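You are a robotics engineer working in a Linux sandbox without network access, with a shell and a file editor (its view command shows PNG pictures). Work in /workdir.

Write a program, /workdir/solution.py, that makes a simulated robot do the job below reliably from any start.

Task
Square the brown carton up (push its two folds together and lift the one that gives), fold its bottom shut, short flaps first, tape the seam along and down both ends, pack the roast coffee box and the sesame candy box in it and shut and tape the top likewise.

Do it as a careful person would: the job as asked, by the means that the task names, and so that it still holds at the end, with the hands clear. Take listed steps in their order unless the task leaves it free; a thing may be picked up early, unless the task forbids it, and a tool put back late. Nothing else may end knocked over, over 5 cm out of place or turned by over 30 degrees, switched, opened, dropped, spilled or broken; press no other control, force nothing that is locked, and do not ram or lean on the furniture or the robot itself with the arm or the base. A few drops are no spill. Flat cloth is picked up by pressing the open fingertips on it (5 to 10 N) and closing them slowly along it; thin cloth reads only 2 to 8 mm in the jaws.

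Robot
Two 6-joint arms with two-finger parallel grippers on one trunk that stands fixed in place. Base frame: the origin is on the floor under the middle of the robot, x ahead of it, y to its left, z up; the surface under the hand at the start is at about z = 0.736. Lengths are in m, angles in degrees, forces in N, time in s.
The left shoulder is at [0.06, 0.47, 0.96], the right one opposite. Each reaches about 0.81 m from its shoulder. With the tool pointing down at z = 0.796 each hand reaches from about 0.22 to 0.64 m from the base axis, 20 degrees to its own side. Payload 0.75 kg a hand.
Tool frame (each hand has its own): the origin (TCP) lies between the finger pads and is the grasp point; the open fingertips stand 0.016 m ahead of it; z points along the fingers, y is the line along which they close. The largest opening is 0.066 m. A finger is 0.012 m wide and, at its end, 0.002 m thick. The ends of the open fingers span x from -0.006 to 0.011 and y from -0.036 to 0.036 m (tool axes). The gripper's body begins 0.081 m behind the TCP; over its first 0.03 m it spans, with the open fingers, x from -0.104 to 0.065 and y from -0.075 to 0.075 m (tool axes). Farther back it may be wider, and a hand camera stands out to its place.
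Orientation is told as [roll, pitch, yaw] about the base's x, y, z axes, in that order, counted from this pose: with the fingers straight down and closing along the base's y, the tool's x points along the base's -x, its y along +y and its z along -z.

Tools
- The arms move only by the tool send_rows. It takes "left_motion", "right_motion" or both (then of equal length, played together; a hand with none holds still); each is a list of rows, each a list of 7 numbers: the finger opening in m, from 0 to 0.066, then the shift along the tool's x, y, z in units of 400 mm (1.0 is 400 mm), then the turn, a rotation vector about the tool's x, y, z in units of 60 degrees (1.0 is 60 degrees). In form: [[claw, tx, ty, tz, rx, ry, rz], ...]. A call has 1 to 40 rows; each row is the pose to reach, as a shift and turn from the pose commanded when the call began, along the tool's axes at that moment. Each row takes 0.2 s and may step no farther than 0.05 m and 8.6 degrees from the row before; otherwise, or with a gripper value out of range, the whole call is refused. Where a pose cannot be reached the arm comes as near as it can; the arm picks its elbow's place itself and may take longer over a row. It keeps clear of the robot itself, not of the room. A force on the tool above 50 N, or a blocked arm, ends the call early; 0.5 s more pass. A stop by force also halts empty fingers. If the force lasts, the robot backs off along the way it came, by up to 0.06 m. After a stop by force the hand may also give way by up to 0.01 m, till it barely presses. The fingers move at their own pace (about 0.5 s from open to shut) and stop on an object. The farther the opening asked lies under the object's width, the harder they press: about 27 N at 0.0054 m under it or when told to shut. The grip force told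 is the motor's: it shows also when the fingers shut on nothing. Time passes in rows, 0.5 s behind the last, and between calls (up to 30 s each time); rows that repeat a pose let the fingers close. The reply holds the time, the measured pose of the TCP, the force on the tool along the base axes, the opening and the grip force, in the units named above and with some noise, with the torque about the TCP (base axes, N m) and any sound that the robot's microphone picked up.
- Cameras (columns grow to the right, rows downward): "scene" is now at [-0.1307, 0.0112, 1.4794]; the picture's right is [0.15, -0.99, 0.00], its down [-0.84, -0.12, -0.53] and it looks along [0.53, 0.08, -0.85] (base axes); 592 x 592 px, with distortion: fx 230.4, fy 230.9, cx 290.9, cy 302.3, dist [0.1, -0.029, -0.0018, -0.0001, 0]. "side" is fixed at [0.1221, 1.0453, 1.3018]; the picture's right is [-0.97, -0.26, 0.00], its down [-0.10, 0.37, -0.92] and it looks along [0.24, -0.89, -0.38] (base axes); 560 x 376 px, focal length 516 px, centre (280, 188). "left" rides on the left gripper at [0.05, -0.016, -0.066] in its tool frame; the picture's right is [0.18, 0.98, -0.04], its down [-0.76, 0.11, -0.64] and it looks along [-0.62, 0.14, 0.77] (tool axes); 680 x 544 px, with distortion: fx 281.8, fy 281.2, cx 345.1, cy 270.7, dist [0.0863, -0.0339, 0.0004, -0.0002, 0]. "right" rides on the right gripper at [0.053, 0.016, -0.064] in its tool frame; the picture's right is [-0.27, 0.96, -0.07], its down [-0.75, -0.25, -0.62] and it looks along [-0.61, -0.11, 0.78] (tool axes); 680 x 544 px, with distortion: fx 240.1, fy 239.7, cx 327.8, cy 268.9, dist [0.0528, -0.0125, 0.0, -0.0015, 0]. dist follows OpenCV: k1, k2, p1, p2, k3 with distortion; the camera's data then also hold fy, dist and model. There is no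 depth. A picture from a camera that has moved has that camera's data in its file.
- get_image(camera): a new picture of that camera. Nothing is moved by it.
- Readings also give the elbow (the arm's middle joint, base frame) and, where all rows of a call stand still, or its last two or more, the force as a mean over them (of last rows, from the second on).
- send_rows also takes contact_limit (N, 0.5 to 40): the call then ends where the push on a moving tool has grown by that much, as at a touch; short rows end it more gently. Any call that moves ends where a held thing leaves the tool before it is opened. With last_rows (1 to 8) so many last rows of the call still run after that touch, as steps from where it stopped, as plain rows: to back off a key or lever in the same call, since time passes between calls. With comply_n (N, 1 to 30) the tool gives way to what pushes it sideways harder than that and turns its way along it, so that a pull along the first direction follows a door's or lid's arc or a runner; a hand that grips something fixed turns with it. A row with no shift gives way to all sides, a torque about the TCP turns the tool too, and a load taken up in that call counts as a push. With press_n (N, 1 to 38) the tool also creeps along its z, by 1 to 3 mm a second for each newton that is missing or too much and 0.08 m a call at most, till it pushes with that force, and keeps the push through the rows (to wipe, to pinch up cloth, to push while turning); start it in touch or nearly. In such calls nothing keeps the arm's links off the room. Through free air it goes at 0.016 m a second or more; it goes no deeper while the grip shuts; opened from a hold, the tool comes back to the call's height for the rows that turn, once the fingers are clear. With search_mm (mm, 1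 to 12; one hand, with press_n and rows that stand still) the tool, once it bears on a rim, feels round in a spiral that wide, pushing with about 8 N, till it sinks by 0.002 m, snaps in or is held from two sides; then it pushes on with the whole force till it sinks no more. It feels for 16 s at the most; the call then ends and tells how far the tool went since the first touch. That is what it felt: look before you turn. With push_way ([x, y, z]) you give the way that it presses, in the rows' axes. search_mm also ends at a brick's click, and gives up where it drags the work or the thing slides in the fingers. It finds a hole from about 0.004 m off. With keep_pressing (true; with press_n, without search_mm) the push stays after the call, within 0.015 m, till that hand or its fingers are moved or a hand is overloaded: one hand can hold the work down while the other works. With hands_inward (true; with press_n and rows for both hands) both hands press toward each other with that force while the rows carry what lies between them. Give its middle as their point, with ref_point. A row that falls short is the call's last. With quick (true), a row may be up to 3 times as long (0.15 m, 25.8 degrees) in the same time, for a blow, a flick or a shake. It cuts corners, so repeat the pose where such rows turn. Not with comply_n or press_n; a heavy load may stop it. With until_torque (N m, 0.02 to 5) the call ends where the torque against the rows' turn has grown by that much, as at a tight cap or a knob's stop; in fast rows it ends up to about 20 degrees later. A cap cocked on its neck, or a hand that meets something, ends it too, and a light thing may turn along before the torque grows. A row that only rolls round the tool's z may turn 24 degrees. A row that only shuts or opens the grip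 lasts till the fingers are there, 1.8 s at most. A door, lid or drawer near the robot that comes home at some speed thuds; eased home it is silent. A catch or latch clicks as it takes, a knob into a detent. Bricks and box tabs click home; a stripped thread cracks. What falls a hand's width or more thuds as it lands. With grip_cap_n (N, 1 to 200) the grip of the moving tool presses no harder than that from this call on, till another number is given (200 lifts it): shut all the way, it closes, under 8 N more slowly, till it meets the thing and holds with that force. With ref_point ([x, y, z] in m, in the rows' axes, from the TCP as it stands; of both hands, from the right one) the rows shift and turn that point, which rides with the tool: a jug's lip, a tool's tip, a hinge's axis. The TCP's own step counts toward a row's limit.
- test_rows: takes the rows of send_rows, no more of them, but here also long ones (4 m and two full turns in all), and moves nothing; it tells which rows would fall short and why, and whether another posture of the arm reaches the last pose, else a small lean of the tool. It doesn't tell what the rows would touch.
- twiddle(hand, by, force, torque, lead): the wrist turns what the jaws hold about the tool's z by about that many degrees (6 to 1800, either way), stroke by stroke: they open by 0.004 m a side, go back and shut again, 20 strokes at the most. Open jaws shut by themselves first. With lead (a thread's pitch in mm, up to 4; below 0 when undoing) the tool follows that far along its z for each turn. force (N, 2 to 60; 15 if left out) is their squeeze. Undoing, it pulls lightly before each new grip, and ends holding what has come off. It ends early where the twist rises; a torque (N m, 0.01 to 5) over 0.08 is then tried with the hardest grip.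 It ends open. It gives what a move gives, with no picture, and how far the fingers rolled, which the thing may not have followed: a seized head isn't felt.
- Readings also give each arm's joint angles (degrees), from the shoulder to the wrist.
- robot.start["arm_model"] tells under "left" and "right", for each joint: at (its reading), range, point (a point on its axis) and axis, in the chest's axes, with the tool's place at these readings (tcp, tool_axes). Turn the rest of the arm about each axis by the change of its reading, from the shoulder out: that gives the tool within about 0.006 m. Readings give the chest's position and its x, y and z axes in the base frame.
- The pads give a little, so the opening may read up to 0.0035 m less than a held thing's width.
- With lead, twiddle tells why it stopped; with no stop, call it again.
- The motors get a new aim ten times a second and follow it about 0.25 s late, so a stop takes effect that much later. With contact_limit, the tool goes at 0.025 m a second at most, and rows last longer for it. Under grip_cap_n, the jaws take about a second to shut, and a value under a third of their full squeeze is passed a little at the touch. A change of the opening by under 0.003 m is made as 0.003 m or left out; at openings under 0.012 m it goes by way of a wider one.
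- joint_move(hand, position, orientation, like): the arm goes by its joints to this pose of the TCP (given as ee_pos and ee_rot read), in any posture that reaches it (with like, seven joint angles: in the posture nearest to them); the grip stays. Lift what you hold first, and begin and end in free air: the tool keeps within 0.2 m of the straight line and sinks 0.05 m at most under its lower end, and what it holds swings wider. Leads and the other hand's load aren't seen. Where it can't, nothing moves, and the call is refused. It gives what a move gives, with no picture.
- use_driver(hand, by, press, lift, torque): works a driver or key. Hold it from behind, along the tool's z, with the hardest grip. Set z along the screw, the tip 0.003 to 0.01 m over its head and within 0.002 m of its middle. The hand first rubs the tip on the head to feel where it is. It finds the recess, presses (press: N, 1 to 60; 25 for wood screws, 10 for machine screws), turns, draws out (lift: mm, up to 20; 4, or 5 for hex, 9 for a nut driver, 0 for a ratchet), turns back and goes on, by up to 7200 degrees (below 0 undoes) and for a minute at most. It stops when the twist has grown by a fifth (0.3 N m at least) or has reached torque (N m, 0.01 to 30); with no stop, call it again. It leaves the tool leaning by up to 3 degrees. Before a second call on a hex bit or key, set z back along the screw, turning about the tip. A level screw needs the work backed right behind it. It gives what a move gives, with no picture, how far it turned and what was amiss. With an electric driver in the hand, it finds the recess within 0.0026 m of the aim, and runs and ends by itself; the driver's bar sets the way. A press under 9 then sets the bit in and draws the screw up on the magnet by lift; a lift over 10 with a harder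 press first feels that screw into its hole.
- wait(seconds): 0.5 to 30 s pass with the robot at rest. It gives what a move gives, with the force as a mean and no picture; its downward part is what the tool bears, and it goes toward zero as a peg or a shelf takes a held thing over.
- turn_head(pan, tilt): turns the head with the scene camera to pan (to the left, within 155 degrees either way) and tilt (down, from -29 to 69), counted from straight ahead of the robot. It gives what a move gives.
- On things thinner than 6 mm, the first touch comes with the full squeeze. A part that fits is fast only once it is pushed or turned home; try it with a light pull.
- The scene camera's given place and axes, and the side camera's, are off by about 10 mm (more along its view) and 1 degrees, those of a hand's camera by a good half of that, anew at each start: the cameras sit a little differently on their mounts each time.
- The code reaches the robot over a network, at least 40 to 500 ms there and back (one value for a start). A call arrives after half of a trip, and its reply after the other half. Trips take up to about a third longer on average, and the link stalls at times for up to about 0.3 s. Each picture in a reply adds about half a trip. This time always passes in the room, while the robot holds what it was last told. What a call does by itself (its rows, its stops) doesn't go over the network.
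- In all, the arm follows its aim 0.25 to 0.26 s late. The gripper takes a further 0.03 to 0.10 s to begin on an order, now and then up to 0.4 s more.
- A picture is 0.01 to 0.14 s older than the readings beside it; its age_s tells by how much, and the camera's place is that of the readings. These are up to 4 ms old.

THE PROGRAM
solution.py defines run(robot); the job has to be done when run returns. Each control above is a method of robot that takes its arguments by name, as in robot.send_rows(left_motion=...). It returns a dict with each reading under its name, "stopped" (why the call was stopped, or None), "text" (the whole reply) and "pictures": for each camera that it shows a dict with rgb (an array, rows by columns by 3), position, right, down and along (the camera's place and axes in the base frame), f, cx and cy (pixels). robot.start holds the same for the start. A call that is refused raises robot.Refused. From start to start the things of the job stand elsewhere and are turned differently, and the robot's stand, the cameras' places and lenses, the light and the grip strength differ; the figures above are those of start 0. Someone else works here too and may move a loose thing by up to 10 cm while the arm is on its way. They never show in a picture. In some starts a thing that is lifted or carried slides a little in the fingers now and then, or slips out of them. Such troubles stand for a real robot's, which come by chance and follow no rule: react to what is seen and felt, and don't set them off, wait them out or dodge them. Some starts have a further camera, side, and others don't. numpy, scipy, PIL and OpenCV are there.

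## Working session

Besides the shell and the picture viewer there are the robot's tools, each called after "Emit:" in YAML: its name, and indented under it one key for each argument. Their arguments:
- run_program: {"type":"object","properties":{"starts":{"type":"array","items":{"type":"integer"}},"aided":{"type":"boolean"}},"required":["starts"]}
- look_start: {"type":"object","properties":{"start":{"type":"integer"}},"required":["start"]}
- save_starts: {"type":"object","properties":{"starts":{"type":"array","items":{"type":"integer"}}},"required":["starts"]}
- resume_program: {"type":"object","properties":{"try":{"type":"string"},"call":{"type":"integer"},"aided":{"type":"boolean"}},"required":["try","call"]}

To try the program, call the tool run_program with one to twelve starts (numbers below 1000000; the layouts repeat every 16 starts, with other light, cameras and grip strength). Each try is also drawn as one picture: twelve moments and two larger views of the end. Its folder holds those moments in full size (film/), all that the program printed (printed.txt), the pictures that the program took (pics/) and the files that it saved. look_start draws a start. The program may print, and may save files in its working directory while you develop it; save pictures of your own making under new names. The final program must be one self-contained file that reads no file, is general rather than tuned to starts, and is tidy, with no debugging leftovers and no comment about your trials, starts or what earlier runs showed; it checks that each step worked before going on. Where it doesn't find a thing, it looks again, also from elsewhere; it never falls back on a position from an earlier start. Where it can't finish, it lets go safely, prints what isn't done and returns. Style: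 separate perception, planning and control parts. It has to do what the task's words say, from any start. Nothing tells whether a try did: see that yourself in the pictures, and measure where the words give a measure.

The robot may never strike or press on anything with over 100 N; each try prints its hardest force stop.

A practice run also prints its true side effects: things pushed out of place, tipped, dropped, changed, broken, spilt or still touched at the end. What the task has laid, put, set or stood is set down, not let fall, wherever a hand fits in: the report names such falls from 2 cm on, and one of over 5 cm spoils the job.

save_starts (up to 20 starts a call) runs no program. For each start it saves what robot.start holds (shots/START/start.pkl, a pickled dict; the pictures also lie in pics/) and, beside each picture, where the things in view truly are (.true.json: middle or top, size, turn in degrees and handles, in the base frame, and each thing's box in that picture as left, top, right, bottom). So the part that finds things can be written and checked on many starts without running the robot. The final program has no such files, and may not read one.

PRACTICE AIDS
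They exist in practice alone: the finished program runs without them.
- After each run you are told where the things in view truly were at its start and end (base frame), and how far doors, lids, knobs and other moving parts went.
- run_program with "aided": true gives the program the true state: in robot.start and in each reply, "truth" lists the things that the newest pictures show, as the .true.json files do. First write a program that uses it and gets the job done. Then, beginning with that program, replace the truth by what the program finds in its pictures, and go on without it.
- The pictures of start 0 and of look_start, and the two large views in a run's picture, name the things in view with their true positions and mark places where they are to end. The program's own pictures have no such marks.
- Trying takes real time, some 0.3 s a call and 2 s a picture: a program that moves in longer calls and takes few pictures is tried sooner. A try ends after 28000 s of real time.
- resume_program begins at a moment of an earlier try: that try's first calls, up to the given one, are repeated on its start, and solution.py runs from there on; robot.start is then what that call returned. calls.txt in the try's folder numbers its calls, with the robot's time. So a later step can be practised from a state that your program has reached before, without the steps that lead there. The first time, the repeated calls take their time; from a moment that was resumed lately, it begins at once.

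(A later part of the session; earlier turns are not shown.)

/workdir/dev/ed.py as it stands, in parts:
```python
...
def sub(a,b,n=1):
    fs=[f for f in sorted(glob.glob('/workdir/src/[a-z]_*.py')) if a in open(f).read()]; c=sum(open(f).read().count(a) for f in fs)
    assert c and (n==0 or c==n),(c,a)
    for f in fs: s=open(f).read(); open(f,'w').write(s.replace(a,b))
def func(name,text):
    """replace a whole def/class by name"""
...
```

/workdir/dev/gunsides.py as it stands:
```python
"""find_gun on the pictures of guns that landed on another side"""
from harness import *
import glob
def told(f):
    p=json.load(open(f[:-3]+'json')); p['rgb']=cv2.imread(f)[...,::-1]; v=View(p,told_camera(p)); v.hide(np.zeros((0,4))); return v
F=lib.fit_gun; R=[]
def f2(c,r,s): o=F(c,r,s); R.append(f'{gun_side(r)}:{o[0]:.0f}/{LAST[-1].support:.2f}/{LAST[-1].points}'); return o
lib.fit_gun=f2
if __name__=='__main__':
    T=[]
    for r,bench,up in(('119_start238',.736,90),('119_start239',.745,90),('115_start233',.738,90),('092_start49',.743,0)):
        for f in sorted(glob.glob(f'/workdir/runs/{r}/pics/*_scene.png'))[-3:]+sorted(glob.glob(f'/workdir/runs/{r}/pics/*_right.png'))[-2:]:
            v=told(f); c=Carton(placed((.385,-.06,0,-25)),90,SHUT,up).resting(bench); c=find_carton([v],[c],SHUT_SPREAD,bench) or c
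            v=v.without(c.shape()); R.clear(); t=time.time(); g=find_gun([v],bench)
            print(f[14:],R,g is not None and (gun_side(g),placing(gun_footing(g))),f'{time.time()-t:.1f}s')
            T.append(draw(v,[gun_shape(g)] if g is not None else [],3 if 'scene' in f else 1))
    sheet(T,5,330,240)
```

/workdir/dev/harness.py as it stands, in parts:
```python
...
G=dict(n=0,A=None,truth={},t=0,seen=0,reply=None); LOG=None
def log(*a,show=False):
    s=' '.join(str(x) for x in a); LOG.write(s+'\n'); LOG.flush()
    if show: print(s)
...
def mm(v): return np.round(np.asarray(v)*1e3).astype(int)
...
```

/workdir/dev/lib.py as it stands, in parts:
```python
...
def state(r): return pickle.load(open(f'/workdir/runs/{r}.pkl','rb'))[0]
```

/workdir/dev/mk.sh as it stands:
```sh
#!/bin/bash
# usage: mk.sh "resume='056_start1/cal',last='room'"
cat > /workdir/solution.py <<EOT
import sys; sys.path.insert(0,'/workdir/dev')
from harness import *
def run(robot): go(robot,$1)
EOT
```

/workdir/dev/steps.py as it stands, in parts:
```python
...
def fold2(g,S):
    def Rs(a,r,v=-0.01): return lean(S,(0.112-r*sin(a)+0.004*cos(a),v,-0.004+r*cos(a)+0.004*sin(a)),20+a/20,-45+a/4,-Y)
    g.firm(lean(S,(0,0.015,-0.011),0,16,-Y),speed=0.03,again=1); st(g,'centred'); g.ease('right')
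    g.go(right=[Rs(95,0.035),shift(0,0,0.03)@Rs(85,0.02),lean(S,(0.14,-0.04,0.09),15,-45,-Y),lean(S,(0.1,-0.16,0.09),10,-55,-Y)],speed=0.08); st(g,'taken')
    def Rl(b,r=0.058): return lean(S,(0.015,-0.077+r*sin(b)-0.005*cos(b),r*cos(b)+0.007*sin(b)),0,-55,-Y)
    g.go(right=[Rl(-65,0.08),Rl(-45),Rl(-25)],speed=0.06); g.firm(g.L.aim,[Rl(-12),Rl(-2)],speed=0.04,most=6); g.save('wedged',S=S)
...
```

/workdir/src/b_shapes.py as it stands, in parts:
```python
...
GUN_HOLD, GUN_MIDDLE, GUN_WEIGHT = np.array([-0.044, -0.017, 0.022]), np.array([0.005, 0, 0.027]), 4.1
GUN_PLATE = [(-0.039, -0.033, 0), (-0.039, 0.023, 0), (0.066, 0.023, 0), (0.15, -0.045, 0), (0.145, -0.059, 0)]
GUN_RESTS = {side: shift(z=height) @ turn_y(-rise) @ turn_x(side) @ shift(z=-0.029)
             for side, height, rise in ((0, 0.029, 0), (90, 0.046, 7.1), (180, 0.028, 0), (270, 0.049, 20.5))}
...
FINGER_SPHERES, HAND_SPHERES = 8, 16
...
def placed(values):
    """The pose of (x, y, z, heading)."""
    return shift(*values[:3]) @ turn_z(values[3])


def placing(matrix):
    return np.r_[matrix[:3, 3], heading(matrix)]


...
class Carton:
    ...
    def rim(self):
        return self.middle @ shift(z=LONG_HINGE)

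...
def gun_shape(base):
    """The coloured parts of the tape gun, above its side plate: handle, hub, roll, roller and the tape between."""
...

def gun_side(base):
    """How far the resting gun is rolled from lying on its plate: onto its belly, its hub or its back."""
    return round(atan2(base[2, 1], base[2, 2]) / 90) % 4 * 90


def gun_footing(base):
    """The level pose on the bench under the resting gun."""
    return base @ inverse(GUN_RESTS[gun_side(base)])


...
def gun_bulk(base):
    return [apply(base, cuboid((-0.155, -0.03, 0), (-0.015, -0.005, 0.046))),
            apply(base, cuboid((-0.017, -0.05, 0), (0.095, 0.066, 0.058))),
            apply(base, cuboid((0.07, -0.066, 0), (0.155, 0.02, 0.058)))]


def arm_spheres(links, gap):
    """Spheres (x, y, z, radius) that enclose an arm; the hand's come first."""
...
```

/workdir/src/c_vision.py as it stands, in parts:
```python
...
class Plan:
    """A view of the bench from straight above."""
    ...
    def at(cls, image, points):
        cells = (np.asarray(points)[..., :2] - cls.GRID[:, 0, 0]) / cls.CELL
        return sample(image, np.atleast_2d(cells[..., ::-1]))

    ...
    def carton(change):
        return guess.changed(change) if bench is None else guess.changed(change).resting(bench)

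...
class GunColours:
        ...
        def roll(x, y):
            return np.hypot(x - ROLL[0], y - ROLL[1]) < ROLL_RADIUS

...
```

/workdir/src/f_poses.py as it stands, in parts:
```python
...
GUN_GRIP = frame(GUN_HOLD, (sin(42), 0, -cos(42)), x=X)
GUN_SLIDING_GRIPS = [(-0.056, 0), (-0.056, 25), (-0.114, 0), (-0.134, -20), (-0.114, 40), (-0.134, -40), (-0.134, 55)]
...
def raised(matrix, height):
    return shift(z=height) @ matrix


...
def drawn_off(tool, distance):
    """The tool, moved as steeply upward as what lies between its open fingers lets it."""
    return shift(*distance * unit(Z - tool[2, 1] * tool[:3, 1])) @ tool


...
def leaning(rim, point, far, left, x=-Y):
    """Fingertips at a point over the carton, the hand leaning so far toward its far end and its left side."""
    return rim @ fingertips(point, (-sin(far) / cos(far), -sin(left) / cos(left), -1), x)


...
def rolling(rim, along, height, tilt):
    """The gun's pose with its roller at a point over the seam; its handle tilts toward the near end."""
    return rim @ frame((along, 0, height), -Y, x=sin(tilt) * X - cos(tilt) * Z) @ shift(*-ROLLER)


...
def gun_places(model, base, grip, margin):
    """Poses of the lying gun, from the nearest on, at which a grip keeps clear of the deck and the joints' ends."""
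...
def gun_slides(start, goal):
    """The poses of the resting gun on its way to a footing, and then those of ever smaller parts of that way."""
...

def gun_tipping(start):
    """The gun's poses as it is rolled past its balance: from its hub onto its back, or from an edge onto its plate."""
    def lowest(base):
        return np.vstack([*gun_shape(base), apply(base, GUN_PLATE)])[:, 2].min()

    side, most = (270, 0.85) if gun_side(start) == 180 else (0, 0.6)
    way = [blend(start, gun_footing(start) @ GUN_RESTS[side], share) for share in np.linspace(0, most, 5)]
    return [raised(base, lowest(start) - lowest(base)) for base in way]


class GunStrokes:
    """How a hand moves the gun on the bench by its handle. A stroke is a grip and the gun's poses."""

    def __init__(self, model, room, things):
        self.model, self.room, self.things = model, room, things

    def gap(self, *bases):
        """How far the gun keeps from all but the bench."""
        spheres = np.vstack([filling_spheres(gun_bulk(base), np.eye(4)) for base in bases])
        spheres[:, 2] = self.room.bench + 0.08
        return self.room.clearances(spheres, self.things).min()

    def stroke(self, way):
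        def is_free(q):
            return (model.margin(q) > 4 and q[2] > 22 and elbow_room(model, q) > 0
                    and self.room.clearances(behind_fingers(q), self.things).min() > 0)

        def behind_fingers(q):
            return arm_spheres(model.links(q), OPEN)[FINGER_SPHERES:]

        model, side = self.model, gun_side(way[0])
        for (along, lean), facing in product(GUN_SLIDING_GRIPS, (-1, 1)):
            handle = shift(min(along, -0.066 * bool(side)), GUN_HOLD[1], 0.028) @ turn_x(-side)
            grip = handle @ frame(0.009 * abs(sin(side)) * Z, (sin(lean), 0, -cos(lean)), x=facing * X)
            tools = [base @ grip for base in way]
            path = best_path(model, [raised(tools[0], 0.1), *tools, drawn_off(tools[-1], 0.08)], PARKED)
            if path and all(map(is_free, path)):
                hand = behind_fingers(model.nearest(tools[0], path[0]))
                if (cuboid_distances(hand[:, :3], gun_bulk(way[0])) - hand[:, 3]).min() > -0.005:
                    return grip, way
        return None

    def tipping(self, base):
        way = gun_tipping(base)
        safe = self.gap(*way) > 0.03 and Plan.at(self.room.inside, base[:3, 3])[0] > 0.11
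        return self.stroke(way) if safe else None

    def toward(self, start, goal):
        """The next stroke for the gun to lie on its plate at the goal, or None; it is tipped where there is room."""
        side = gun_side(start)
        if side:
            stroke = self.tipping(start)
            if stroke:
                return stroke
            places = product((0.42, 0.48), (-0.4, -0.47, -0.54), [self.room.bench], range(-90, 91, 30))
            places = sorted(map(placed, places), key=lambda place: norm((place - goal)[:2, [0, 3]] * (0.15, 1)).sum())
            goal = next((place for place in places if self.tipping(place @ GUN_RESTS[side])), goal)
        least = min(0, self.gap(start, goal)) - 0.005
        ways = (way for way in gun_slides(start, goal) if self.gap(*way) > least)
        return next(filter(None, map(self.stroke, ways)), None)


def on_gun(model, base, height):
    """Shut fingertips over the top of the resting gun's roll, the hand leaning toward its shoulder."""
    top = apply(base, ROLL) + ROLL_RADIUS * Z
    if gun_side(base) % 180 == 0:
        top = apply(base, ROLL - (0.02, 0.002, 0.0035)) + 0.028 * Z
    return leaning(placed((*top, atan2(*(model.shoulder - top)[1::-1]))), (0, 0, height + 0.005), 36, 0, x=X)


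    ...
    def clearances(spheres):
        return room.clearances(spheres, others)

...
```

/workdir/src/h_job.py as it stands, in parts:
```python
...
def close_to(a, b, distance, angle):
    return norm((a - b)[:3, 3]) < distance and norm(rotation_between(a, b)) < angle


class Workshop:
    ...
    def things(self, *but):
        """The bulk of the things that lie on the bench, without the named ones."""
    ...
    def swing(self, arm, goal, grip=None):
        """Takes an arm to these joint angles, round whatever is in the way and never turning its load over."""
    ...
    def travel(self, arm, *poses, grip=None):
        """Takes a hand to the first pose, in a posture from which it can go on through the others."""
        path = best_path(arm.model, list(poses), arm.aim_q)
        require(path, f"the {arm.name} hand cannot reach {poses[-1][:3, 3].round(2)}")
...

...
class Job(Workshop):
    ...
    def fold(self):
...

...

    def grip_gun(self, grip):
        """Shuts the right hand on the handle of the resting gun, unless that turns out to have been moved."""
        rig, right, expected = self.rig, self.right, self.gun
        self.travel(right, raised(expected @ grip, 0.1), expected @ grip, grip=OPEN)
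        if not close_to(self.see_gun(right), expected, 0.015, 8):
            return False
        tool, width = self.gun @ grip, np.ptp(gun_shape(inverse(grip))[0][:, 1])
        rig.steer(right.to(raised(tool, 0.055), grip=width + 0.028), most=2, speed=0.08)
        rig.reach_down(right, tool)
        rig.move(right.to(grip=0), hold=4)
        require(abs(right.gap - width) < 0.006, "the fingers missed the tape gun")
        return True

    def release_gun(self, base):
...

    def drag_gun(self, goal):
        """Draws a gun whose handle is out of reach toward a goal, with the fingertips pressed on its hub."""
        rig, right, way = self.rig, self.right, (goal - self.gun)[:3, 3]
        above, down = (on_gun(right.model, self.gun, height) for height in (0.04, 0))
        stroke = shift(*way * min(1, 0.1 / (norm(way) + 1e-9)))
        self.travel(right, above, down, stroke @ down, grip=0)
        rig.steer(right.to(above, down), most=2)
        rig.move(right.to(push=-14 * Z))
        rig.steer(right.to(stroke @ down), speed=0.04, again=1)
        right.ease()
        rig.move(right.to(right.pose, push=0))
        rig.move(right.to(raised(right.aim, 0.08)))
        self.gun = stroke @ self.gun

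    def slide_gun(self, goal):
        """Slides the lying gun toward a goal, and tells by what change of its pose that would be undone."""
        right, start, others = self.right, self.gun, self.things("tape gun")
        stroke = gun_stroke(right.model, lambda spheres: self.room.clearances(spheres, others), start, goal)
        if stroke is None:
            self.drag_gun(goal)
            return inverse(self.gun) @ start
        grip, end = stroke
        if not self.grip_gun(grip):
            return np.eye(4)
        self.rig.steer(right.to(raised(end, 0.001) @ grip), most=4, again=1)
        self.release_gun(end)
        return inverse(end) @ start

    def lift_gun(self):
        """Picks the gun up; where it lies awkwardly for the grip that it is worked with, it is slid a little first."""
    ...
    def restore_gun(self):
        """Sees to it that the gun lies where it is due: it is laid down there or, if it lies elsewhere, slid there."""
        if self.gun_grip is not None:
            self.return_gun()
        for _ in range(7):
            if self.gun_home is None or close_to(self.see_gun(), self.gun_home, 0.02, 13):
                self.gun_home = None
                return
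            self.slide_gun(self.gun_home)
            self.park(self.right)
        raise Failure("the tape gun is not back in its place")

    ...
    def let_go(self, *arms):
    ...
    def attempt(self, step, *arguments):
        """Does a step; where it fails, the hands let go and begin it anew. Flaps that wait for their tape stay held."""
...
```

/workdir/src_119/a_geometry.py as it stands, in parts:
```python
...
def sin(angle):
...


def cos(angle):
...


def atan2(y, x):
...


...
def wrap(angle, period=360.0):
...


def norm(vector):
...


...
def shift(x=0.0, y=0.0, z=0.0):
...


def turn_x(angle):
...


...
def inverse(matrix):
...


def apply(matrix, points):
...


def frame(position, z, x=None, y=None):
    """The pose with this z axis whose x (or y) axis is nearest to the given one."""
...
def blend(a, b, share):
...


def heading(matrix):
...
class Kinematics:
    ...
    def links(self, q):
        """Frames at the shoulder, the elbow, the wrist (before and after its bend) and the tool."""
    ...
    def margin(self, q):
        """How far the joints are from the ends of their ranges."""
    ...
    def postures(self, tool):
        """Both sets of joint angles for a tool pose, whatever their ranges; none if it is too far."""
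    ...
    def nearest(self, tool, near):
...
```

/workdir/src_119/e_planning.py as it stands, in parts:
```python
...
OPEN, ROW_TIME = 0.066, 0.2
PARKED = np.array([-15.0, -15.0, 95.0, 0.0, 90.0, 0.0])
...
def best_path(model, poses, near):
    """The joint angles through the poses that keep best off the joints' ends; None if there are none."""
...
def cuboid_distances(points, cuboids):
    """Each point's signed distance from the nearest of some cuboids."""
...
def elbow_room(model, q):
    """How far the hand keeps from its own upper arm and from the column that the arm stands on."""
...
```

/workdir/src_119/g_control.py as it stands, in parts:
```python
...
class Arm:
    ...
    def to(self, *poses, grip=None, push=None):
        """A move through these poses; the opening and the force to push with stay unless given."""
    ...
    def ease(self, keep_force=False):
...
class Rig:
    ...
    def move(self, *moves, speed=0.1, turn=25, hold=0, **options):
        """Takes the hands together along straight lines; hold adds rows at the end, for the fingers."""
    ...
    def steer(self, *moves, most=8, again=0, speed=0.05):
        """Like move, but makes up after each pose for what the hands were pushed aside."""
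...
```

```bash
cd /workdir/dev; python3 - <<'E'
from ed import *
sub('for (along, lean), facing in','for (along, lean), sense in'); sub('x=facing * X','x=sense * X')
sub('def grip_gun(self, grip):','def grip_gun(self, grip, *onward):')
sub('self.travel(right, raised(expected @ grip, 0.1), expected @ grip, grip=OPEN)','self.travel(right, raised(expected @ grip, 0.1), expected @ grip, *onward, grip=OPEN)')
sub('with the fingertips pressed on its hub.','with the fingertips pressed on its roll.')
sub('way = self.rig, self.right, (goal - self.gun)[:3, 3]','way = self.rig, self.right, (goal - self.gun)[:3, 3] * (1, 1, 0)')
func('slide_gun','''    def slide_gun(self, goal):
        """Slides or tips the resting gun toward a goal, and tells by what change of its pose that would be undone."""
        right, start = self.right, self.gun
        stroke = GunStrokes(right.model, self.room, self.things("tape gun")).toward(start, goal)
        if stroke is None:
            self.drag_gun(goal)
            return inverse(self.gun) @ start
        grip, way = stroke
        tools = [raised(base, 0.001) @ grip for base in way[1:]]
        if not self.grip_gun(grip, *tools, drawn_off(tools[-1], 0.08)):
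            return np.eye(4)
        self.rig.steer(right.to(*tools), most=4, again=1)
        self.release_gun(way[-1])
        return inverse(self.gun) @ start
''')
sub('''        """Sees to it that the gun lies where it is due: it is laid down there or, if it lies elsewhere, slid there."""''','''        """Sees to it that the gun lies where it is due: it is laid down there, or else slid there and turned over."""''')
sub('''        for _ in range(7):
            if self.gun_home''','''        for _ in range(10):
            if self.gun_home''')
E
cat > gunmap.py <<'E'
"""kinematic dry run of the gun's recovery from random landings"""
from harness import *
import glob,collections
rng=np.random.default_rng(1); S={}
for f in sorted(glob.glob('/workdir/runs/*/fold.pkl')+glob.glob('/workdir/runs/*/fold2.pkl')):
    if int(f[14:17])>=88: S[int(re.search(r'start(\d+)',f)[1])%16,f.endswith('2.pkl')]=f[14:-4]
N=int(sys.argv[1]); part=int(sys.argv[2]); C=collections.Counter()
for (k,top),r in sorted(S.items()):
    if top!=part: continue
    J=state(r); home=J.gun; b=J.room.bench; m=J.right.model; P=GunStrokes(m,J.room,J.things('tape gun'))
    place=next(gun_places(m,home,GUN_GRIP,7))
    if not close_to(place,home,.001,1):
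        place=next(gun_places(m,home,GUN_GRIP,15),place); print(k,'first slide',[s is not None and close_to(s[1][-1],g,.001,.5) for s,g in((P.toward(home,place),place),(P.toward(place,home),home))]); home=place
    for side in GUN_RESTS:
        for i in range(N):
            while True:
                v=(rng.uniform(.36,.68),rng.uniform(-.68,-.2),b,rng.uniform(-180,180)); g=placed(v)@GUN_RESTS[side]
                if P.gap(g)>-.005 and Plan.at(J.room.inside,g[:3,3])[0]>.04: break
            s=''; t=time.time()
            for n in range(10):
                if close_to(g,home,.02,13): break
                st=P.toward(g,home); sd=gun_side(g)
                if st is None:
                    w=(home-g)[:3,3]*(1,1,0); w=shift(*w*min(1,.1/(norm(w)+1e-9))); d=on_gun(m,g,0)
                    if not best_path(m,[on_gun(m,g,.04),d,w@d],PARKED): s+='X'; break
                    g=w@g; s+='d'
                elif abs(st[1][-1][2,2]-g[2,2])>.1:
                    g=gun_footing(g)@shift(y=.025 if sd==90 else -.02)@GUN_RESTS[270 if sd==180 else 0]; s+='T'
                else: g=st[1][-1]; s+='s'
            ok=close_to(g,home,.02,13); C[side,ok]+=1; C['n',side]+=len(s)
            if not ok or len(s)>6: print(k,side,np.round(v,2),s,ok,placing(gun_footing(g)).round(2),'home',placing(home).round(2),f'{time.time()-t:.0f}s',flush=True)
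print(sorted(C.items(),key=str))
E
(timeout 560 python3 gunmap.py 3 1 > /tmp/s.txt 2>&1 &) ; timeout 560 python3 gunmap.py 3 0; sleep 5; cat /tmp/s.txt
```

```text
0 180 [ 0.53 -0.62  0.74 44.46] ssssssssss False [  0.41  -0.53   0.74 -29.31] home [  0.41  -0.53   0.74 -29.31] 18s
0 180 [  0.37  -0.43   0.74 -14.64] ssssssssss False [  0.41  -0.53   0.74 -29.31] home [  0.41  -0.53   0.74 -29.31] 18s
0 180 [  0.38  -0.37   0.74 126.95] ssssssssss False [  0.41  -0.53   0.74 -29.31] home [  0.41  -0.53   0.74 -29.31] 19s
1 180 [  0.36  -0.55   0.74 -28.37] ssssssssss False [ 0.49 -0.4   0.74 14.23] home [ 0.49 -0.4   0.74 14.23] 29s
1 180 [  0.39  -0.38   0.74 -43.05] ssssssssss False [ 0.49 -0.4   0.74 14.23] home [ 0.49 -0.4   0.74 14.23] 30s
1 180 [  0.59  -0.37   0.74 -24.76] ssssssssss False [ 0.49 -0.4   0.74 14.23] home [ 0.49 -0.4   0.74 14.23] 30s
2 90 [  0.6   -0.39   0.73 150.37] dTsddddddd False [ 0.52 -0.47  0.73 82.23] home [ 0.52 -0.47  0.73 14.08] 0s
2 180 [   0.52   -0.58    0.73 -132.23] ssssssssss False [ 0.52 -0.47  0.73 14.08] home [ 0.52 -0.47  0.73 14.08] 27s
2 180 [  0.52  -0.3    0.73 -73.8 ] ssssssssss False [ 0.52 -0.47  0.73 14.08] home [ 0.52 -0.47  0.73 14.08] 27s
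2 180 [ 0.63 -0.62  0.73 84.09] ssssssssss False [ 0.52 -0.47  0.73 14.08] home [ 0.52 -0.47  0.73 14.08] 26s
3 180 [ 0.48 -0.3   0.73 37.85] ssssssssss False [  0.56  -0.41   0.73 -25.72] home [  0.56  -0.41   0.73 -25.72] 16s
3 180 [ 0.64 -0.33  0.73 36.66] ssssssssss False [  0.56  -0.41   0.73 -25.72] home [  0.56  -0.41   0.73 -25.72] 16s
3 180 [ 0.61 -0.43  0.73 40.17] ssssssssss False [  0.56  -0.41   0.73 -25.72] home [  0.56  -0.41   0.73 -25.72] 16s
3 270 [  0.54  -0.6    0.73 162.73] dddddddddd False [  0.55  -0.44   0.73 162.73] home [  0.56  -0.41   0.73 -25.72] 1s
4 180 [  0.43  -0.48   0.74 -13.23] ssssssssss False [  0.45  -0.45   0.74 -39.  ] home [  0.45  -0.45   0.74 -39.  ] 25s
4 180 [  0.4   -0.49   0.74 -57.89] ssssssssss False [  0.45  -0.45   0.74 -39.  ] home [  0.45  -0.45   0.74 -39.  ] 26s
4 180 [   0.4    -0.46    0.74 -146.85] ssssssssss False [  0.45  -0.45   0.74 -39.  ] home [  0.45  -0.45   0.74 -39.  ] 26s
5 first slide [np.True_, np.True_]
5 180 [   0.37   -0.65    0.75 -151.22] ssssssssss False [  0.43  -0.44   0.75 -10.13] home [  0.43  -0.44   0.75 -10.13] 33s
5 180 [  0.45  -0.4    0.75 109.96] ssssssssss False [  0.43  -0.44   0.75 -10.13] home [  0.43  -0.44   0.75 -10.13] 35s
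5 180 [  0.45  -0.54   0.75 116.81] ssssssssss False [  0.43  -0.44   0.75 -10.13] home [  0.43  -0.44   0.75 -10.13] 35s
6 180 [ 0.62 -0.24  0.73 59.18] ssssssssss False [ 0.52 -0.53  0.73 -1.18] home [ 0.52 -0.53  0.73 -1.18] 18s
6 180 [  0.41  -0.47   0.73 -21.8 ] ssssssssss False [ 0.52 -0.53  0.73 -1.18] home [ 0.52 -0.53  0.73 -1.18] 17s
6 180 [ 0.56 -0.5   0.73 63.24] ssssssssss False [ 0.52 -0.53  0.73 -1.18] home [ 0.52 -0.53  0.73 -1.18] 17s
6 270 [  0.5   -0.62   0.73 167.7 ] dddddddddd False [  0.52  -0.56   0.73 167.7 ] home [ 0.52 -0.53  0.73 -1.18] 1s
7 90 [  0.49  -0.51   0.74 170.69] dddddddddd False [  0.49  -0.56   0.74 170.69] home [  0.48  -0.59   0.74 -37.89] 2s
7 180 [  0.39  -0.58   0.74 177.01] ssssssssss False [  0.48  -0.59   0.74 -37.89] home [  0.48  -0.59   0.74 -37.89] 31s
0 180 [  0.37  -0.43   0.74 -14.64] ssssssssss False [  0.42  -0.53   0.74 -29.28] home [  0.42  -0.53   0.74 -29.28] 19s
0 180 [  0.38  -0.37   0.74 126.95] ssssssssss False [  0.42  -0.53   0.74 -29.28] home [  0.42  -0.53   0.74 -29.28] 18s
0 180 [  0.55  -0.56   0.74 122.36] ssssssssss False [  0.42  -0.53   0.74 -29.28] home [  0.42  -0.53   0.74 -29.28] 18s
1 180 [  0.39  -0.38   0.74 -43.05] ssssssssss False [ 0.49 -0.4   0.74 14.14] home [ 0.49 -0.4   0.74 14.14] 29s
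1 180 [  0.59  -0.37   0.74 -24.76] ssssssssss False [ 0.49 -0.4   0.74 14.14] home [ 0.49 -0.4   0.74 14.14] 29s
1 180 [   0.47   -0.42    0.74 -109.33] ssssssssss False [ 0.49 -0.4   0.74 14.14] home [ 0.49 -0.4   0.74 14.14] 29s
2 90 [  0.6   -0.39   0.73 150.37] dTsddddddd False [ 0.52 -0.47  0.73 82.15] home [ 0.52 -0.47  0.73 13.92] 0s
2 180 [  0.52  -0.3    0.73 -73.8 ] ssssssssss False [ 0.52 -0.47  0.73 13.92] home [ 0.52 -0.47  0.73 13.92] 27s
2 180 [ 0.63 -0.62  0.73 84.09] ssssssssss False [ 0.52 -0.47  0.73 13.92] home [ 0.52 -0.47  0.73 13.92] 27s
2 180 [  0.42  -0.49   0.73 -96.52] ssssssssss False [ 0.52 -0.47  0.73 13.92] home [ 0.52 -0.47  0.73 13.92] 26s
2 270 [   0.48   -0.44    0.73 -173.98] sddddddddd False [   0.52   -0.5     0.73 -173.98] home [ 0.52 -0.47  0.73 13.92] 1s
3 180 [ 0.64 -0.33  0.73 36.66] ssssssssss False [  0.56  -0.41   0.73 -25.3 ] home [  0.56  -0.41   0.73 -25.3 ] 16s
3 180 [ 0.61 -0.43  0.73 40.17] ssssssssss False [  0.56  -0.41   0.73 -25.3 ] home [  0.56  -0.41   0.73 -25.3 ] 16s
3 180 [  0.54  -0.6    0.73 162.73] ssssssssss False [  0.56  -0.41   0.73 -25.3 ] home [  0.56  -0.41   0.73 -25.3 ] 17s
3 270 [   0.59   -0.55    0.73 -131.71] dddddddddd False [   0.58   -0.43    0.73 -131.71] home [  0.56  -0.41   0.73 -25.3 ] 2s
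3 270 [  0.53  -0.46   0.73 164.63] dddddddddd False [  0.55  -0.44   0.73 164.63] home [  0.56  -0.41   0.73 -25.3 ] 1s
4 180 [  0.4   -0.49   0.74 -57.89] ssssssssss False [  0.45  -0.45   0.74 -39.94] home [  0.45  -0.45   0.74 -39.94] 25s
4 180 [   0.4    -0.46    0.74 -146.85] ssssssssss False [  0.45  -0.45   0.74 -39.94] home [  0.45  -0.45   0.74 -39.94] 26s
4 180 [   0.57   -0.35    0.74 -121.05] dsssssssss False [  0.45  -0.45   0.74 -39.94] home [  0.45  -0.45   0.74 -39.94] 27s
5 180 [  0.6   -0.62   0.75 110.29] ssssssssss False [ 0.43 -0.44  0.75 -8.62] home [ 0.43 -0.44  0.75 -8.62] 34s
5 180 [ 0.63 -0.59  0.75 45.7 ] ssssssssss False [ 0.43 -0.44  0.75 -8.62] home [ 0.43 -0.44  0.75 -8.62] 36s
5 180 [ 0.42 -0.56  0.75 -2.16] ssssssssss False [ 0.43 -0.44  0.75 -8.62] home [ 0.43 -0.44  0.75 -8.62] 35s
6 180 [  0.5   -0.62   0.73 167.7 ] ssssssssss False [ 0.53 -0.53  0.73 -0.99] home [ 0.53 -0.53  0.73 -0.99] 18s
6 180 [  0.58  -0.28   0.73 -51.31] ssssssssss False [ 0.53 -0.53  0.73 -0.99] home [ 0.53 -0.53  0.73 -0.99] 18s
6 180 [  0.42  -0.45   0.73 -41.09] ssssssssss False [ 0.53 -0.53  0.73 -0.99] home [ 0.53 -0.53  0.73 -0.99] 18s
6 270 [   0.56   -0.56    0.73 -143.83] dddddddddd False [   0.54   -0.55    0.73 -143.83] home [ 0.53 -0.53  0.73 -0.99] 3s
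7 180 [  0.41  -0.55   0.74 -28.65] ssssssssss False [  0.49  -0.59   0.74 -37.27] home [  0.49  -0.59   0.74 -37.27] 31s
```

```bash
cd /workdir/dev; cat > _a.py <<'E'
from harness import *
import glob
S={}
for f in sorted(glob.glob('/workdir/runs/*/fold.pkl')+glob.glob('/workdir/runs/*/fold2.pkl')):
    if int(f[14:17])>=88: S[int(re.search(r'start(\d+)',f)[1])%16,f.endswith('2.pkl')]=f[14:-4]
print(S)
J=state(S[2,False]); b=J.room.bench; m=J.right.model; P=GunStrokes(m,J.room,J.things('tape gun')); print(m.limits.tolist())
g=placed((.52,-.47,b,82))
for w in gun_slides(g,J.gun): print([round(P.gap(x),3) for x in w],P.stroke(w) is not None)
for h in (-90,-60,-30,0,30,60):
    w=gun_tipping(placed((.45,-.44,b,h))@GUN_RESTS[180]); print(h,P.gap(*w))
    for lean,sense in product((0,25),(-1,1)):
        grip=shift(-.066,-.017,.028)@turn_x(180)@frame(0*Z,(sin(lean),0,-cos(lean)),x=sense*X); t=[x@grip for x in w]
        p=best_path(m,[raised(t[0],.1),*t,drawn_off(t[-1],.08)],PARKED)
        if p: c=np.array([J.room.clearances(arm_spheres(m.links(q),OPEN),P.things) for q in p]).min(0); print('   ',lean,sense,mm(t[-1][2,3]-b),t[-1][:3,2].round(2),p[-1].round(),round(min(map(m.margin,p))),mm(c[:18]),round(min(elbow_room(m,q) for q in p),3))
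E
python3 _a.py
```

```text
{(0, False): '110_start80/fold', (0, True): '110_start80/fold2', (4, False): '102_start84/fold', (4, True): '102_start84/fold2', (9, False): '115_start233/fold', (9, True): '115_start233/fold2', (12, False): '110_start92/fold', (14, False): '110_start94/fold', (14, True): '110_start94/fold2', (12, True): '110_start92/fold2', (1, False): '102_start81/fold', (2, False): '110_start82/fold', (2, True): '110_start82/fold2', (3, False): '102_start83/fold', (3, True): '102_start83/fold2', (5, False): '102_start85/fold', (5, True): '102_start85/fold2', (6, False): '113_start214/fold', (6, True): '110_start86/fold2', (7, False): '115_start231/fold', (7, True): '115_start231/fold2', (8, False): '115_start232/fold', (8, True): '110_start88/fold2', (10, False): '110_start90/fold', (10, True): '110_start90/fold2', (11, False): '110_start91/fold', (11, True): '110_start91/fold2', (13, False): '110_start93/fold', (13, True): '110_start93/fold2', (15, False): '102_start79/fold', (15, True): '102_start79/fold2', (1, True): '102_start81/fold2'}
[[-175.0, 175.0], [-104.0, 70.0], [2.0, 178.0], [-175.0, 175.0], [-105.0, 126.0], [-175.0, 175.0]]
[np.float64(0.012), np.float64(-0.015), np.float64(-0.003), np.float64(0.029)] True
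[np.float64(0.012), np.float64(-0.013), np.float64(-0.004)] True
[np.float64(0.012), np.float64(-0.016), np.float64(-0.008)] True
[np.float64(0.012), np.float64(-0.016)] True
[np.float64(0.012), np.float64(-0.017)] True
-90 0.05077750052940979
    0 1 52 [ 0.97 -0.04 -0.23] [  17.   41.  154. -165.   92.   75.] 10 [ 12  21  32  50  12   5  -4 -10  84  60  23  -9  57  14  40  32  -4  34] 0.08
    25 -1 52 [ 0.9  -0.44 -0.08] [ 37.  46. 143.  59. -88.  74.] 17 [ 12   3 -10 -19  12  20  29  44 -22  10  47  73   7  54  28  25   2  20] 0.105
    25 1 52 [ 0.9  -0.44 -0.08] [  37.   46.  143. -121.   91.   74.] 18 [ 14  21  31  46  13   5  -8 -18  73  47  10 -22  49  -9  20  25   2  20] 0.115
-60 0.05077750052940978
    0 -1 52 [ 0.86  0.45 -0.23] [-22.  39. 149. -52. -80.  64.] 18 [ 10   4  -6 -12  12  21  32  50  -9  23  60  84  23  66  46  50  16  39] 0.1
    0 1 52 [ 0.86  0.45 -0.23] [ -22.   39.  149.  -52.  -80. -116.] 18 [ 12  21  32  50  12   5  -4 -10  84  60  23  -9  57  14  40  50  16  39] 0.1
-30 0.05077750052940978
    0 -1 52 [ 0.52  0.82 -0.23] [-32.  40. 126.  84.  79. -96.] 25 [ 10   4  -6 -12  12  21  32  50  -9  23  60  84  23  66  46  50  50  70] 0.144
    25 -1 52 [ 0.83  0.56 -0.08] [-29.  45. 140. -66. -86.  62.] 8 [ 12   3 -10 -19  12  20  29  44 -22  10  47  76   7  54  28  25   1  16] 0.086
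0 0.023334156019072474
    0 -1 52 [ 0.04  0.97 -0.23] [-28.  49.  98.  58.  94. -81.] 21 [ 10   4  -6 -12  12  21  32  50  -9  23  60  84  23  66  46  50  50  91] 0.16
    25 -1 52 [ 0.44  0.9  -0.08] [ -32.   48.  115. -101.  -86.   83.] 12 [ 12   3 -10 -19  12  20  29  44 -22  10  47  76   7  54  28  25  20  63] 0.133
30 0.03627743501720898
    0 -1 52 [-0.45  0.86 -0.23] [-19.  62.  66.  43. 116. -75.] 8 [ 10   4  -6 -12  12  21  32  50  -9  23  60  84  23  66  46  50  50  85] 0.172
    0 1 52 [-0.45  0.86 -0.23] [-19.  62.  66.  43. 116. 105.] 8 [ 12  21  32  50  12   5  -4 -10  84  60  23  -9  57  14  40  50  50  85] 0.14
    25 -1 52 [-0.07  0.99 -0.08] [-26.  58.  85.  60. 106. -81.] 12 [ 12   3 -10 -19  12  20  29  44 -22  10  47  76   7  54  28  25  20  59] 0.149
    25 1 52 [-0.07  0.99 -0.08] [-26.  58.  85.  60. 106.  99.] 12 [ 14  21  31  46  13   5  -8 -18  76  47  10 -22  49  -9  20  25  20  59] 0.11
60 0.05077750052940979
```

```bash
cd /workdir/dev; python3 - <<'E'
from ed import *
func('gun_tipping','''def gun_tipping(start):
    """The gun's poses as it is rolled past its balance: from its hub onto its back, or from an edge onto its plate."""
    side, most, lift = (270, 0.82, 0.02) if gun_side(start) == 180 else (0, 0.6, 0.005)
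    for share in np.linspace(0, most, 5):
        base = blend(start, gun_footing(start) @ GUN_RESTS[side], share)
        yield raised(base, gun_corners(start)[:, 2].min() - gun_corners(base)[:, 2].min() + share * lift)
''')
sub('''def gun_side(base):''','''def gun_corners(base):
    return np.vstack([*gun_shape(base), apply(base, GUN_PLATE)])


def gun_side(base):''')
func('GunStrokes','''class GunStrokes:
    """How a hand moves the gun on the bench by its handle. A stroke is a grip and the gun's poses."""

    def __init__(self, model, room, things):
        self.model, self.room, self.things = model, room, things
        self.handy_place = np.array([model.shoulder[0] + 0.36, model.shoulder[1] + 0.02, room.bench])

    def gap(self, *bases):
        """How far the gun keeps from all but the bench."""
        points = np.vstack([gun_corners(base) for base in bases]) * (1, 1, 0) + (self.room.bench + 0.06) * Z
        return self.room.clearances(np.c_[points, np.zeros(len(points))], self.things).min()

    def stroke(self, way):
        def behind_fingers(q):
            return arm_spheres(model.links(q), OPEN)[FINGER_SPHERES:]

        def is_free(q):
            return (model.margin(q) > 4 and q[2] > 22 and elbow_room(model, q) > 0
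                    and self.room.clearances(behind_fingers(q), self.things).min() > 0)

        model, side = self.model, gun_side(way[0])
        for (along, lean), sense in product(GUN_SLIDING_GRIPS, (-1, 1)):
            handle = shift(min(along, -0.066 * bool(side)), GUN_HOLD[1], 0.028) @ turn_x(-side)
            grip = handle @ frame(0.009 * abs(sin(side)) * Z, (sin(lean), 0, -cos(lean)), x=sense * X)
            tools = [base @ grip for base in way]
            path = best_path(model, [raised(tools[0], 0.1), *tools, drawn_off(tools[-1], 0.08)], PARKED)
            if path and all(map(is_free, path)):
                hand = behind_fingers(model.nearest(tools[0], path[0]))
                if (cuboid_distances(hand[:, :3], gun_bulk(way[0])) - hand[:, 3]).min() > -0.005:
                    return grip, way
        return None

    def tipping(self, base):
        way = list(gun_tipping(base))
        safe = self.gap(*way) > 0.035 and Plan.at(self.room.inside, base[:3, 3])[0] > 0.11
        return self.stroke(way) if safe else None

    def toward(self, start, goal):
        """The next stroke for the gun to lie on its plate at the goal, or None; it is turned where there is room."""
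        side = gun_side(start)
        goals = [goal, placed((*self.handy_place, heading(goal)))]
        if side:
            stroke = self.tipping(start)
            if stroke:
                return stroke
            places = (placed((*self.handy_place + (x, y, 0), turn))
                      for x, y, turn in product((0.02, -0.01, 0.05), (0, 0.05, -0.05), (-20, 10, -55)))
            goals = (place for place in places if self.tipping(place @ GUN_RESTS[side]))
        ways = (way for place in goals for way in gun_slides(start, place)
                if self.gap(*way) > min(0.01, self.gap(start, place @ GUN_RESTS[side])) - 0.005)
        return next(filter(None, map(self.stroke, ways)), None)
''')
sub('''    def drag_gun(self, goal):
        """Draws a gun whose handle is out of reach toward a goal,''','''    def drag_gun(self, point):
        """Draws a gun whose handle is out of reach toward a point,''')
sub('(goal - self.gun)[:3, 3] * (1, 1, 0)','(point - self.gun[:3, 3]) * (1, 1, 0)')
sub('''        stroke = GunStrokes(right.model, self.room, self.things("tape gun")).toward(start, goal)
        if stroke is None:
            self.drag_gun(goal)''','''        strokes = GunStrokes(right.model, self.room, self.things("tape gun"))
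        stroke = strokes.toward(start, goal)
        if stroke is None:
            self.drag_gun(strokes.handy_place)''')
E
sed -i 's/w=(home-g)\[:3,3\]\*(1,1,0)/w=(P.handy_place-g[:3,3])*(1,1,0)/' gunmap.py
(timeout 560 python3 gunmap.py 3 1 > /tmp/s.txt 2>&1 &) ; timeout 560 python3 gunmap.py 3 0; sleep 15; cat /tmp/s.txt
```

```text
0 90 [  0.45  -0.6    0.74 169.17] ssssssssss False [  0.44  -0.5    0.74 169.17] home [  0.41  -0.53   0.74 -29.31] 1s
0 180 [ 0.53 -0.62  0.74 44.46] ssssssssss False [ 0.44 -0.45  0.74 14.62] home [  0.41  -0.53   0.74 -29.31] 1s
3 180 [  0.52  -0.21   0.73 -77.23] dX False [  0.48  -0.31   0.73 -77.23] home [  0.56  -0.41   0.73 -25.72] 5s
5 first slide [np.True_, np.True_]
8 first slide [np.True_, np.True_]
[(('n', 0), 61), (('n', 180), 200), (('n', 270), 138), (('n', 90), 139), ((0, np.True_), 48), ((180, np.False_), 2), ((180, np.True_), 46), ((270, np.True_), 48), ((90, np.False_), 1), ((90, np.True_), 47)]
0 90 [  0.45  -0.6    0.74 169.17] ssssssssss False [  0.44  -0.5    0.74 169.17] home [  0.42  -0.53   0.74 -29.28] 1s
0 180 [ 0.53 -0.62  0.74 44.46] ssssssssss False [ 0.44 -0.45  0.74 14.62] home [  0.42  -0.53   0.74 -29.28] 1s
3 180 [  0.52  -0.21   0.73 -77.23] dX False [  0.48  -0.31   0.73 -77.23] home [  0.56  -0.41   0.73 -25.3 ] 6s
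```

```bash
cd /workdir/dev; cat /tmp/s.txt | tail -4; cat > _a.py <<'E'
from harness import *
J=state('110_start80/fold'); b=J.room.bench; m=J.right.model; P=GunStrokes(m,J.room,J.things('tape gun'))
print(P.handy_place)
for x in np.arange(.7,.25,-.04): print(round(x,2),mm(Plan.at(J.room.clear,[(x,y) for y in np.arange(-.2,-.75,-.05)])))
for v,s in(((.44,-.5,b,169),90),((.44,-.45,b,14.6),180)):
    g=placed(v)@GUN_RESTS[s]
    for w in gun_slides(g,placed((.44,-.45,b,-20))): print([mm(P.gap(x)).item() for x in w],P.stroke(w) is not None)
    print([(x,y,t) for x,y,t in product((0.02, -0.01, 0.05), (0, 0.05, -0.05), (-20, 10, -55)) if P.tipping(placed((*P.handy_place+(x,y,0),t))@GUN_RESTS[s])])
J=state('102_start83/fold'); b=J.room.bench; m=J.right.model; P=GunStrokes(m,J.room,J.things('tape gun'))
g=placed((.48,-.31,b,-77))@GUN_RESTS[180]
for w in gun_slides(g,placed((.44,-.45,b,-20))): print([mm(P.gap(x)).item() for x in w],P.stroke(w) is not None)
print([(x,y,t) for x,y,t in product((0.02, -0.01, 0.05), (0, 0.05, -0.05), (-20, 10, -55)) if P.tipping(placed((*P.handy_place+(x,y,0),t))@GUN_RESTS[180])],Plan.at(J.room.inside,P.handy_place))
for x in(.62,.55,.48,.42): print(x,[q.round() for q in m.postures(on_gun(m,placed((x,-.4,b,0)),0))])
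for x in np.arange(.7,.25,-.04): print(round(x,2),mm(Plan.at(J.room.clear,[(x,y) for y in np.arange(-.2,-.75,-.05)])))
E
python3 _a.py
```

```text
0 90 [  0.45  -0.6    0.74 169.17] ssssssssss False [  0.44  -0.5    0.74 169.17] home [  0.42  -0.53   0.74 -29.28] 1s
0 180 [ 0.53 -0.62  0.74 44.46] ssssssssss False [ 0.44 -0.45  0.74 14.62] home [  0.42  -0.53   0.74 -29.28] 1s
3 180 [  0.52  -0.21   0.73 -77.23] dX False [  0.48  -0.31   0.73 -77.23] home [  0.56  -0.41   0.73 -25.3 ] 6s
[(('n', 0), 60), (('n', 180), 196), (('n', 270), 138), (('n', 90), 138), ((0, np.True_), 48), ((180, np.False_), 2), ((180, np.True_), 46), ((270, np.True_), 48), ((90, np.False_), 1), ((90, np.True_), 47)]
[ 0.42  -0.45   0.736]
0.7 [ -82  -77  -91 -104 -104  -60  -16   33   77  121  165]
0.66 [-44 -37 -59 -64 -73 -46   5  49  93 139 183]
0.62 [-10   5 -21 -26 -33 -25  11  61 110 154 201]
0.58 [ 31  36  20  15  10  10  36  73 119 169 216]
0.54 [ 71  73  60  55  50  48  70  98 137 179 227]
0.5 [111 110 100  95  90  88 102 130 161 201 241]
0.46 [151 150 140 135 130 128 139 164 192 225 265]
0.42 [191 190 180 175 170 168 178 196 224 254 289]
0.38 [231 230 220 215 210 208 218 230 256 286 316]
0.34 [271 270 260 255 250 248 258 268 290 318 348]
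0.3 [311 310 300 295 290 288 298 308 322 350 380]
0.26 [351 350 340 335 330 328 338 348 359 383 412]
[37, 6, 22, 60, 60, 60, 60, 14] False
[37, 2, 14, 53, 60] False
[37, 6, 9, 45, 60, 60] False
[37, 9] True
[37, 11, 5, 26] False
[37, 15, 6, 25] False
[(0.02, 0, -55), (0.02, 0.05, -55), (0.02, -0.05, -20), (0.02, -0.05, -55), (-0.01, 0, -20), (-0.01, 0, -55), (-0.01, 0.05, -55), (-0.01, -0.05, -20), (-0.01, -0.05, -55), (0.05, 0, -55), (0.05, -0.05, -20), (0.05, -0.05, -55)]
[20, -10, -14] True
[20, -10] True
[20, -12] True
[20, 0] True
[(0.02, 0, -55), (0.02, -0.05, -55), (-0.01, 0, 10), (-0.01, 0.05, 10), (0.05, -0.05, -55)]
[5, 56, 60, 60] False
[5, 60, 60] False
[5, 47, 60] False
[5, 60] False
[5, 47] False
[5, 50] False
[5, 4] False
[(0.05, 0, -20), (0.05, 0, 10), (0.05, 0, -55), (0.05, 0.05, -20), (0.05, 0.05, 10), (0.05, 0.05, -55), (0.05, -0.05, -20), (0.05, -0.05, 10), (0.05, -0.05, -55)] [0.084]
0.62 [array([ 8., 37., 94., -3., 15., -2.]), array([  8.,  37.,  94., 177., -11., 178.])]
0.55 [array([  9.,  27., 112.,  -6.,   6.,   1.]), array([   9.,   27.,  112.,  174.,   -2., -179.])]
0.48 [array([  10.,   19.,  128., -177.,    6.,  172.]), array([ 10.,  19., 128.,   3.,  -2.,  -8.])]
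0.42 [array([  12.,   13.,  141., -180.,   12.,  175.]), array([ 12.,  13., 141.,   0.,  -8.,  -5.])]
0.7 [ 80  85  99 130 167 201 241 281 324 374 417]
0.66 [120 125 137 161 193 229 265 305 345 384 431]
0.62 [160 165 175 193 223 256 291 329 369 409 448]
0.58 [200 205 215 229 255 285 320 354 393 433 473]
0.54 [240 245 255 267 287 317 347 384 417 457 497]
0.5 [280 285 295 305 319 349 379 410 447 481 521]
0.46 [320 325 335 345 357 381 411 441 473 509 545]
0.42 [360 365 375 385 394 412 443 473 503 536 571]
0.38 [400 405 415 425 434 448 474 505 535 565 600]
0.34 [440 445 455 465 474 486 506 537 567 597 627]
0.3 [480 485 495 505 514 524 538 568 599 629 659]
0.26 [520 525 535 545 554 564 576 600 630 661 691]
```

```bash
cd /workdir/dev; python3 - <<'E'
from ed import *
func('gun_slides','''def gun_slides(start, goals):
    """The poses of the resting gun on its way to each footing, and then those of ever smaller parts of these ways."""
    here, rest = placing(gun_footing(start)), GUN_RESTS[gun_side(start)]
    for (shifted, turned), goal in product(((1, 1), (1, 0.5), (0.6, 0.6), (1, 0.25), (0.3, 0.3), (1, 0)), goals):
        x, y, _, turn = placing(goal) - here
        step = np.array([shifted * x, shifted * y, 0, turned * wrap(turn)])
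        if turned == 1 or norm(step[:2]) > 0.03 or abs(step[3]) > 10:
            yield [placed(here + share * step) @ rest for share in np.linspace(0, 1, 2 + int(abs(step[3]) / 25))]
''')
sub('''            places = (placed((*self.handy_place + (x, y, 0), turn))
                      for x, y, turn in product((0.02, -0.01, 0.05), (0, 0.05, -0.05), (-20, 10, -55)))
            goals = (place for place in places if self.tipping(place @ GUN_RESTS[side]))
        ways = (way for place in goals for way in gun_slides(start, place)
                if self.gap(*way) > min(0.01, self.gap(start, place @ GUN_RESTS[side])) - 0.005)
''','''            places = (placed((*self.handy_place + (x, y, 0), turn))
                      for x, y, turn in product((0.01, 0.05, -0.04), (0, -0.06), (-20, 10, -55)))
            goals = [place for place in places if self.tipping(place @ GUN_RESTS[side], 0.01)]
        least = min(0, self.gap(start), self.gap(goal)) - 0.005
        ways = (way for way in gun_slides(start, goals) if self.gap(*way) > least)
''')
sub('''    def tipping(self, base):
        way = list(gun_tipping(base))
        safe = self.gap(*way) > 0.035 and Plan.at(self.room.inside, base[:3, 3])[0] > 0.11
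''','''    def tipping(self, base, spare=0.0):
        way = list(gun_tipping(base))
        safe = min(self.gap(*way) - 0.03, Plan.at(self.room.inside, base[:3, 3])[0] - 0.1) > spare
''')
sub('''    return leaning(placed((*top, atan2(*(model.shoulder - top)[1::-1]))), (0, 0, height + 0.005), 36, 0, x=X)''',
'''    x, y, _ = model.shoulder - top
    lean = np.interp(np.hypot(x, y), (0.42, 0.62), (10, 36))
    return leaning(placed((*top, atan2(y, x))), (0, 0, height + 0.005), lean, 0, x=X)''')
func('drag_gun','''    def drag_gun(self, point):
        """Draws a gun whose handle is out of reach toward a point, with the fingertips pressed on its roll."""
        rig, right, way = self.rig, self.right, (point - self.gun[:3, 3]) * (1, 1, 0)
        end = shift(*way * min(1, 0.1 / (norm(way) + 1e-9))) @ self.gun
        above, down, drawn = (on_gun(right.model, *place) for place in ((self.gun, 0.04), (self.gun, 0), (end, 0)))
        self.travel(right, above, down, drawn, grip=0)
        rig.steer(right.to(above, down), most=2)
        rig.move(right.to(push=-14 * Z))
        rig.steer(right.to(drawn), speed=0.04, again=1)
        right.ease()
        rig.move(right.to(right.pose, push=0))
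        rig.move(right.to(raised(right.aim, 0.08)))
        self.gun = end
''')
E
(timeout 570 python3 gunmap.py 5 1 > /tmp/s.txt 2>&1 &) ; timeout 560 python3 gunmap.py 4 0; sleep 15; cat /tmp/s.txt
```

```text
5 first slide [np.True_, np.True_]
8 first slide [np.True_, np.True_]
[(('n', 0), 76), (('n', 180), 249), (('n', 270), 181), (('n', 90), 178), ((0, np.True_), 64), ((180, np.True_), 64), ((270, np.True_), 64), ((90, np.True_), 64)]
8 270 [  0.42  -0.24   0.73 169.89] dddddddddd False [  0.41  -0.48   0.73 169.89] home [ 0.43 -0.54  0.73  4.78] 17s
```

```bash
cd /workdir/dev; cat /tmp/s.txt; python3 - <<'E'
from ed import *
sub('''        self.handy_place = np.array([model.shoulder[0] + 0.36, model.shoulder[1] + 0.02, room.bench])
''','''        places = np.array([(x, model.shoulder[1] + 0.02, room.bench) for x in np.arange(0.36, 0.48, 0.01)])
        roominess = np.minimum(Plan.at(room.inside, places) + 0.11, Plan.at(room.clear, places)).clip(max=0.23)
        self.handy_place = places[np.argmax(roominess - 0.3 * np.abs(places[:, 0] - 0.41))]
''')
E
cat >> harness.py <<'E'
def gun_drops(count,seed=0,then_tape=True):
    """test of the gun's recovery: lets it fall at places along its way to the carton"""
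    def f(J):
        rng=np.random.default_rng(seed+K); r=J.right
        for i in range(count):
            try:
                J.attempt_=J.lift_gun(); rim=J.carton.rim; home=J.gun_home
                goal=best_path(r.model,[rolling(rim@shift(y=-.13),.14,rng.uniform(-.02,.04),0)@J.gun_grip],r.aim_q)[0]
                q=r.aim_q+rng.uniform(.8,1)*(goal-r.aim_q)+rng.normal(size=6)*(0,0,0,0,0,14)
                J.swing(r,q); J.rig.move(r.to(grip=OPEN),hold=8); J.gun_grip,r.cargo=None,r.NOTHING
            except Failure as e: log('test: ',e,show=True)
            J.let_go(r); n=G['n']; S=[]; see=J.see_gun
            def see2(*a):
                g=see(*a)
                if not a: S.append(f'{gun_side(g)}@{mm(g[:2,3])//10}h{heading(g):.0f}')
                return g
            J.see_gun=see2
            try:
                for left in(2,1,0):
                    try: J.restore_gun(); break
                    except Failure as e:
                        log('  retry',G['n'],e,show=True); J.let_go(r)
                        if not left: log('drop',i,'LOST',n,*S,show=True); return
            finally: del J.see_gun
            log('drop',i,n,*S,show=True)
        if then_tape: J.attempt(J.tape); J.attempt(J.tidy_up); print('taped')
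    return f
E
grep ^done ../runs/115_start233/log.txt | tail -3; ./mk.sh "resume='115_start233/fold2',last='fold2',extra=gun_drops(8)"
```

```text
8 270 [  0.42  -0.24   0.73 169.89] dddddddddd False [  0.41  -0.48   0.73 169.89] home [ 0.43 -0.54  0.73  4.78] 17s
done coffee: call 487 t=939
done candy: call 519 t=992
done fold2: call 610 t=1141
```

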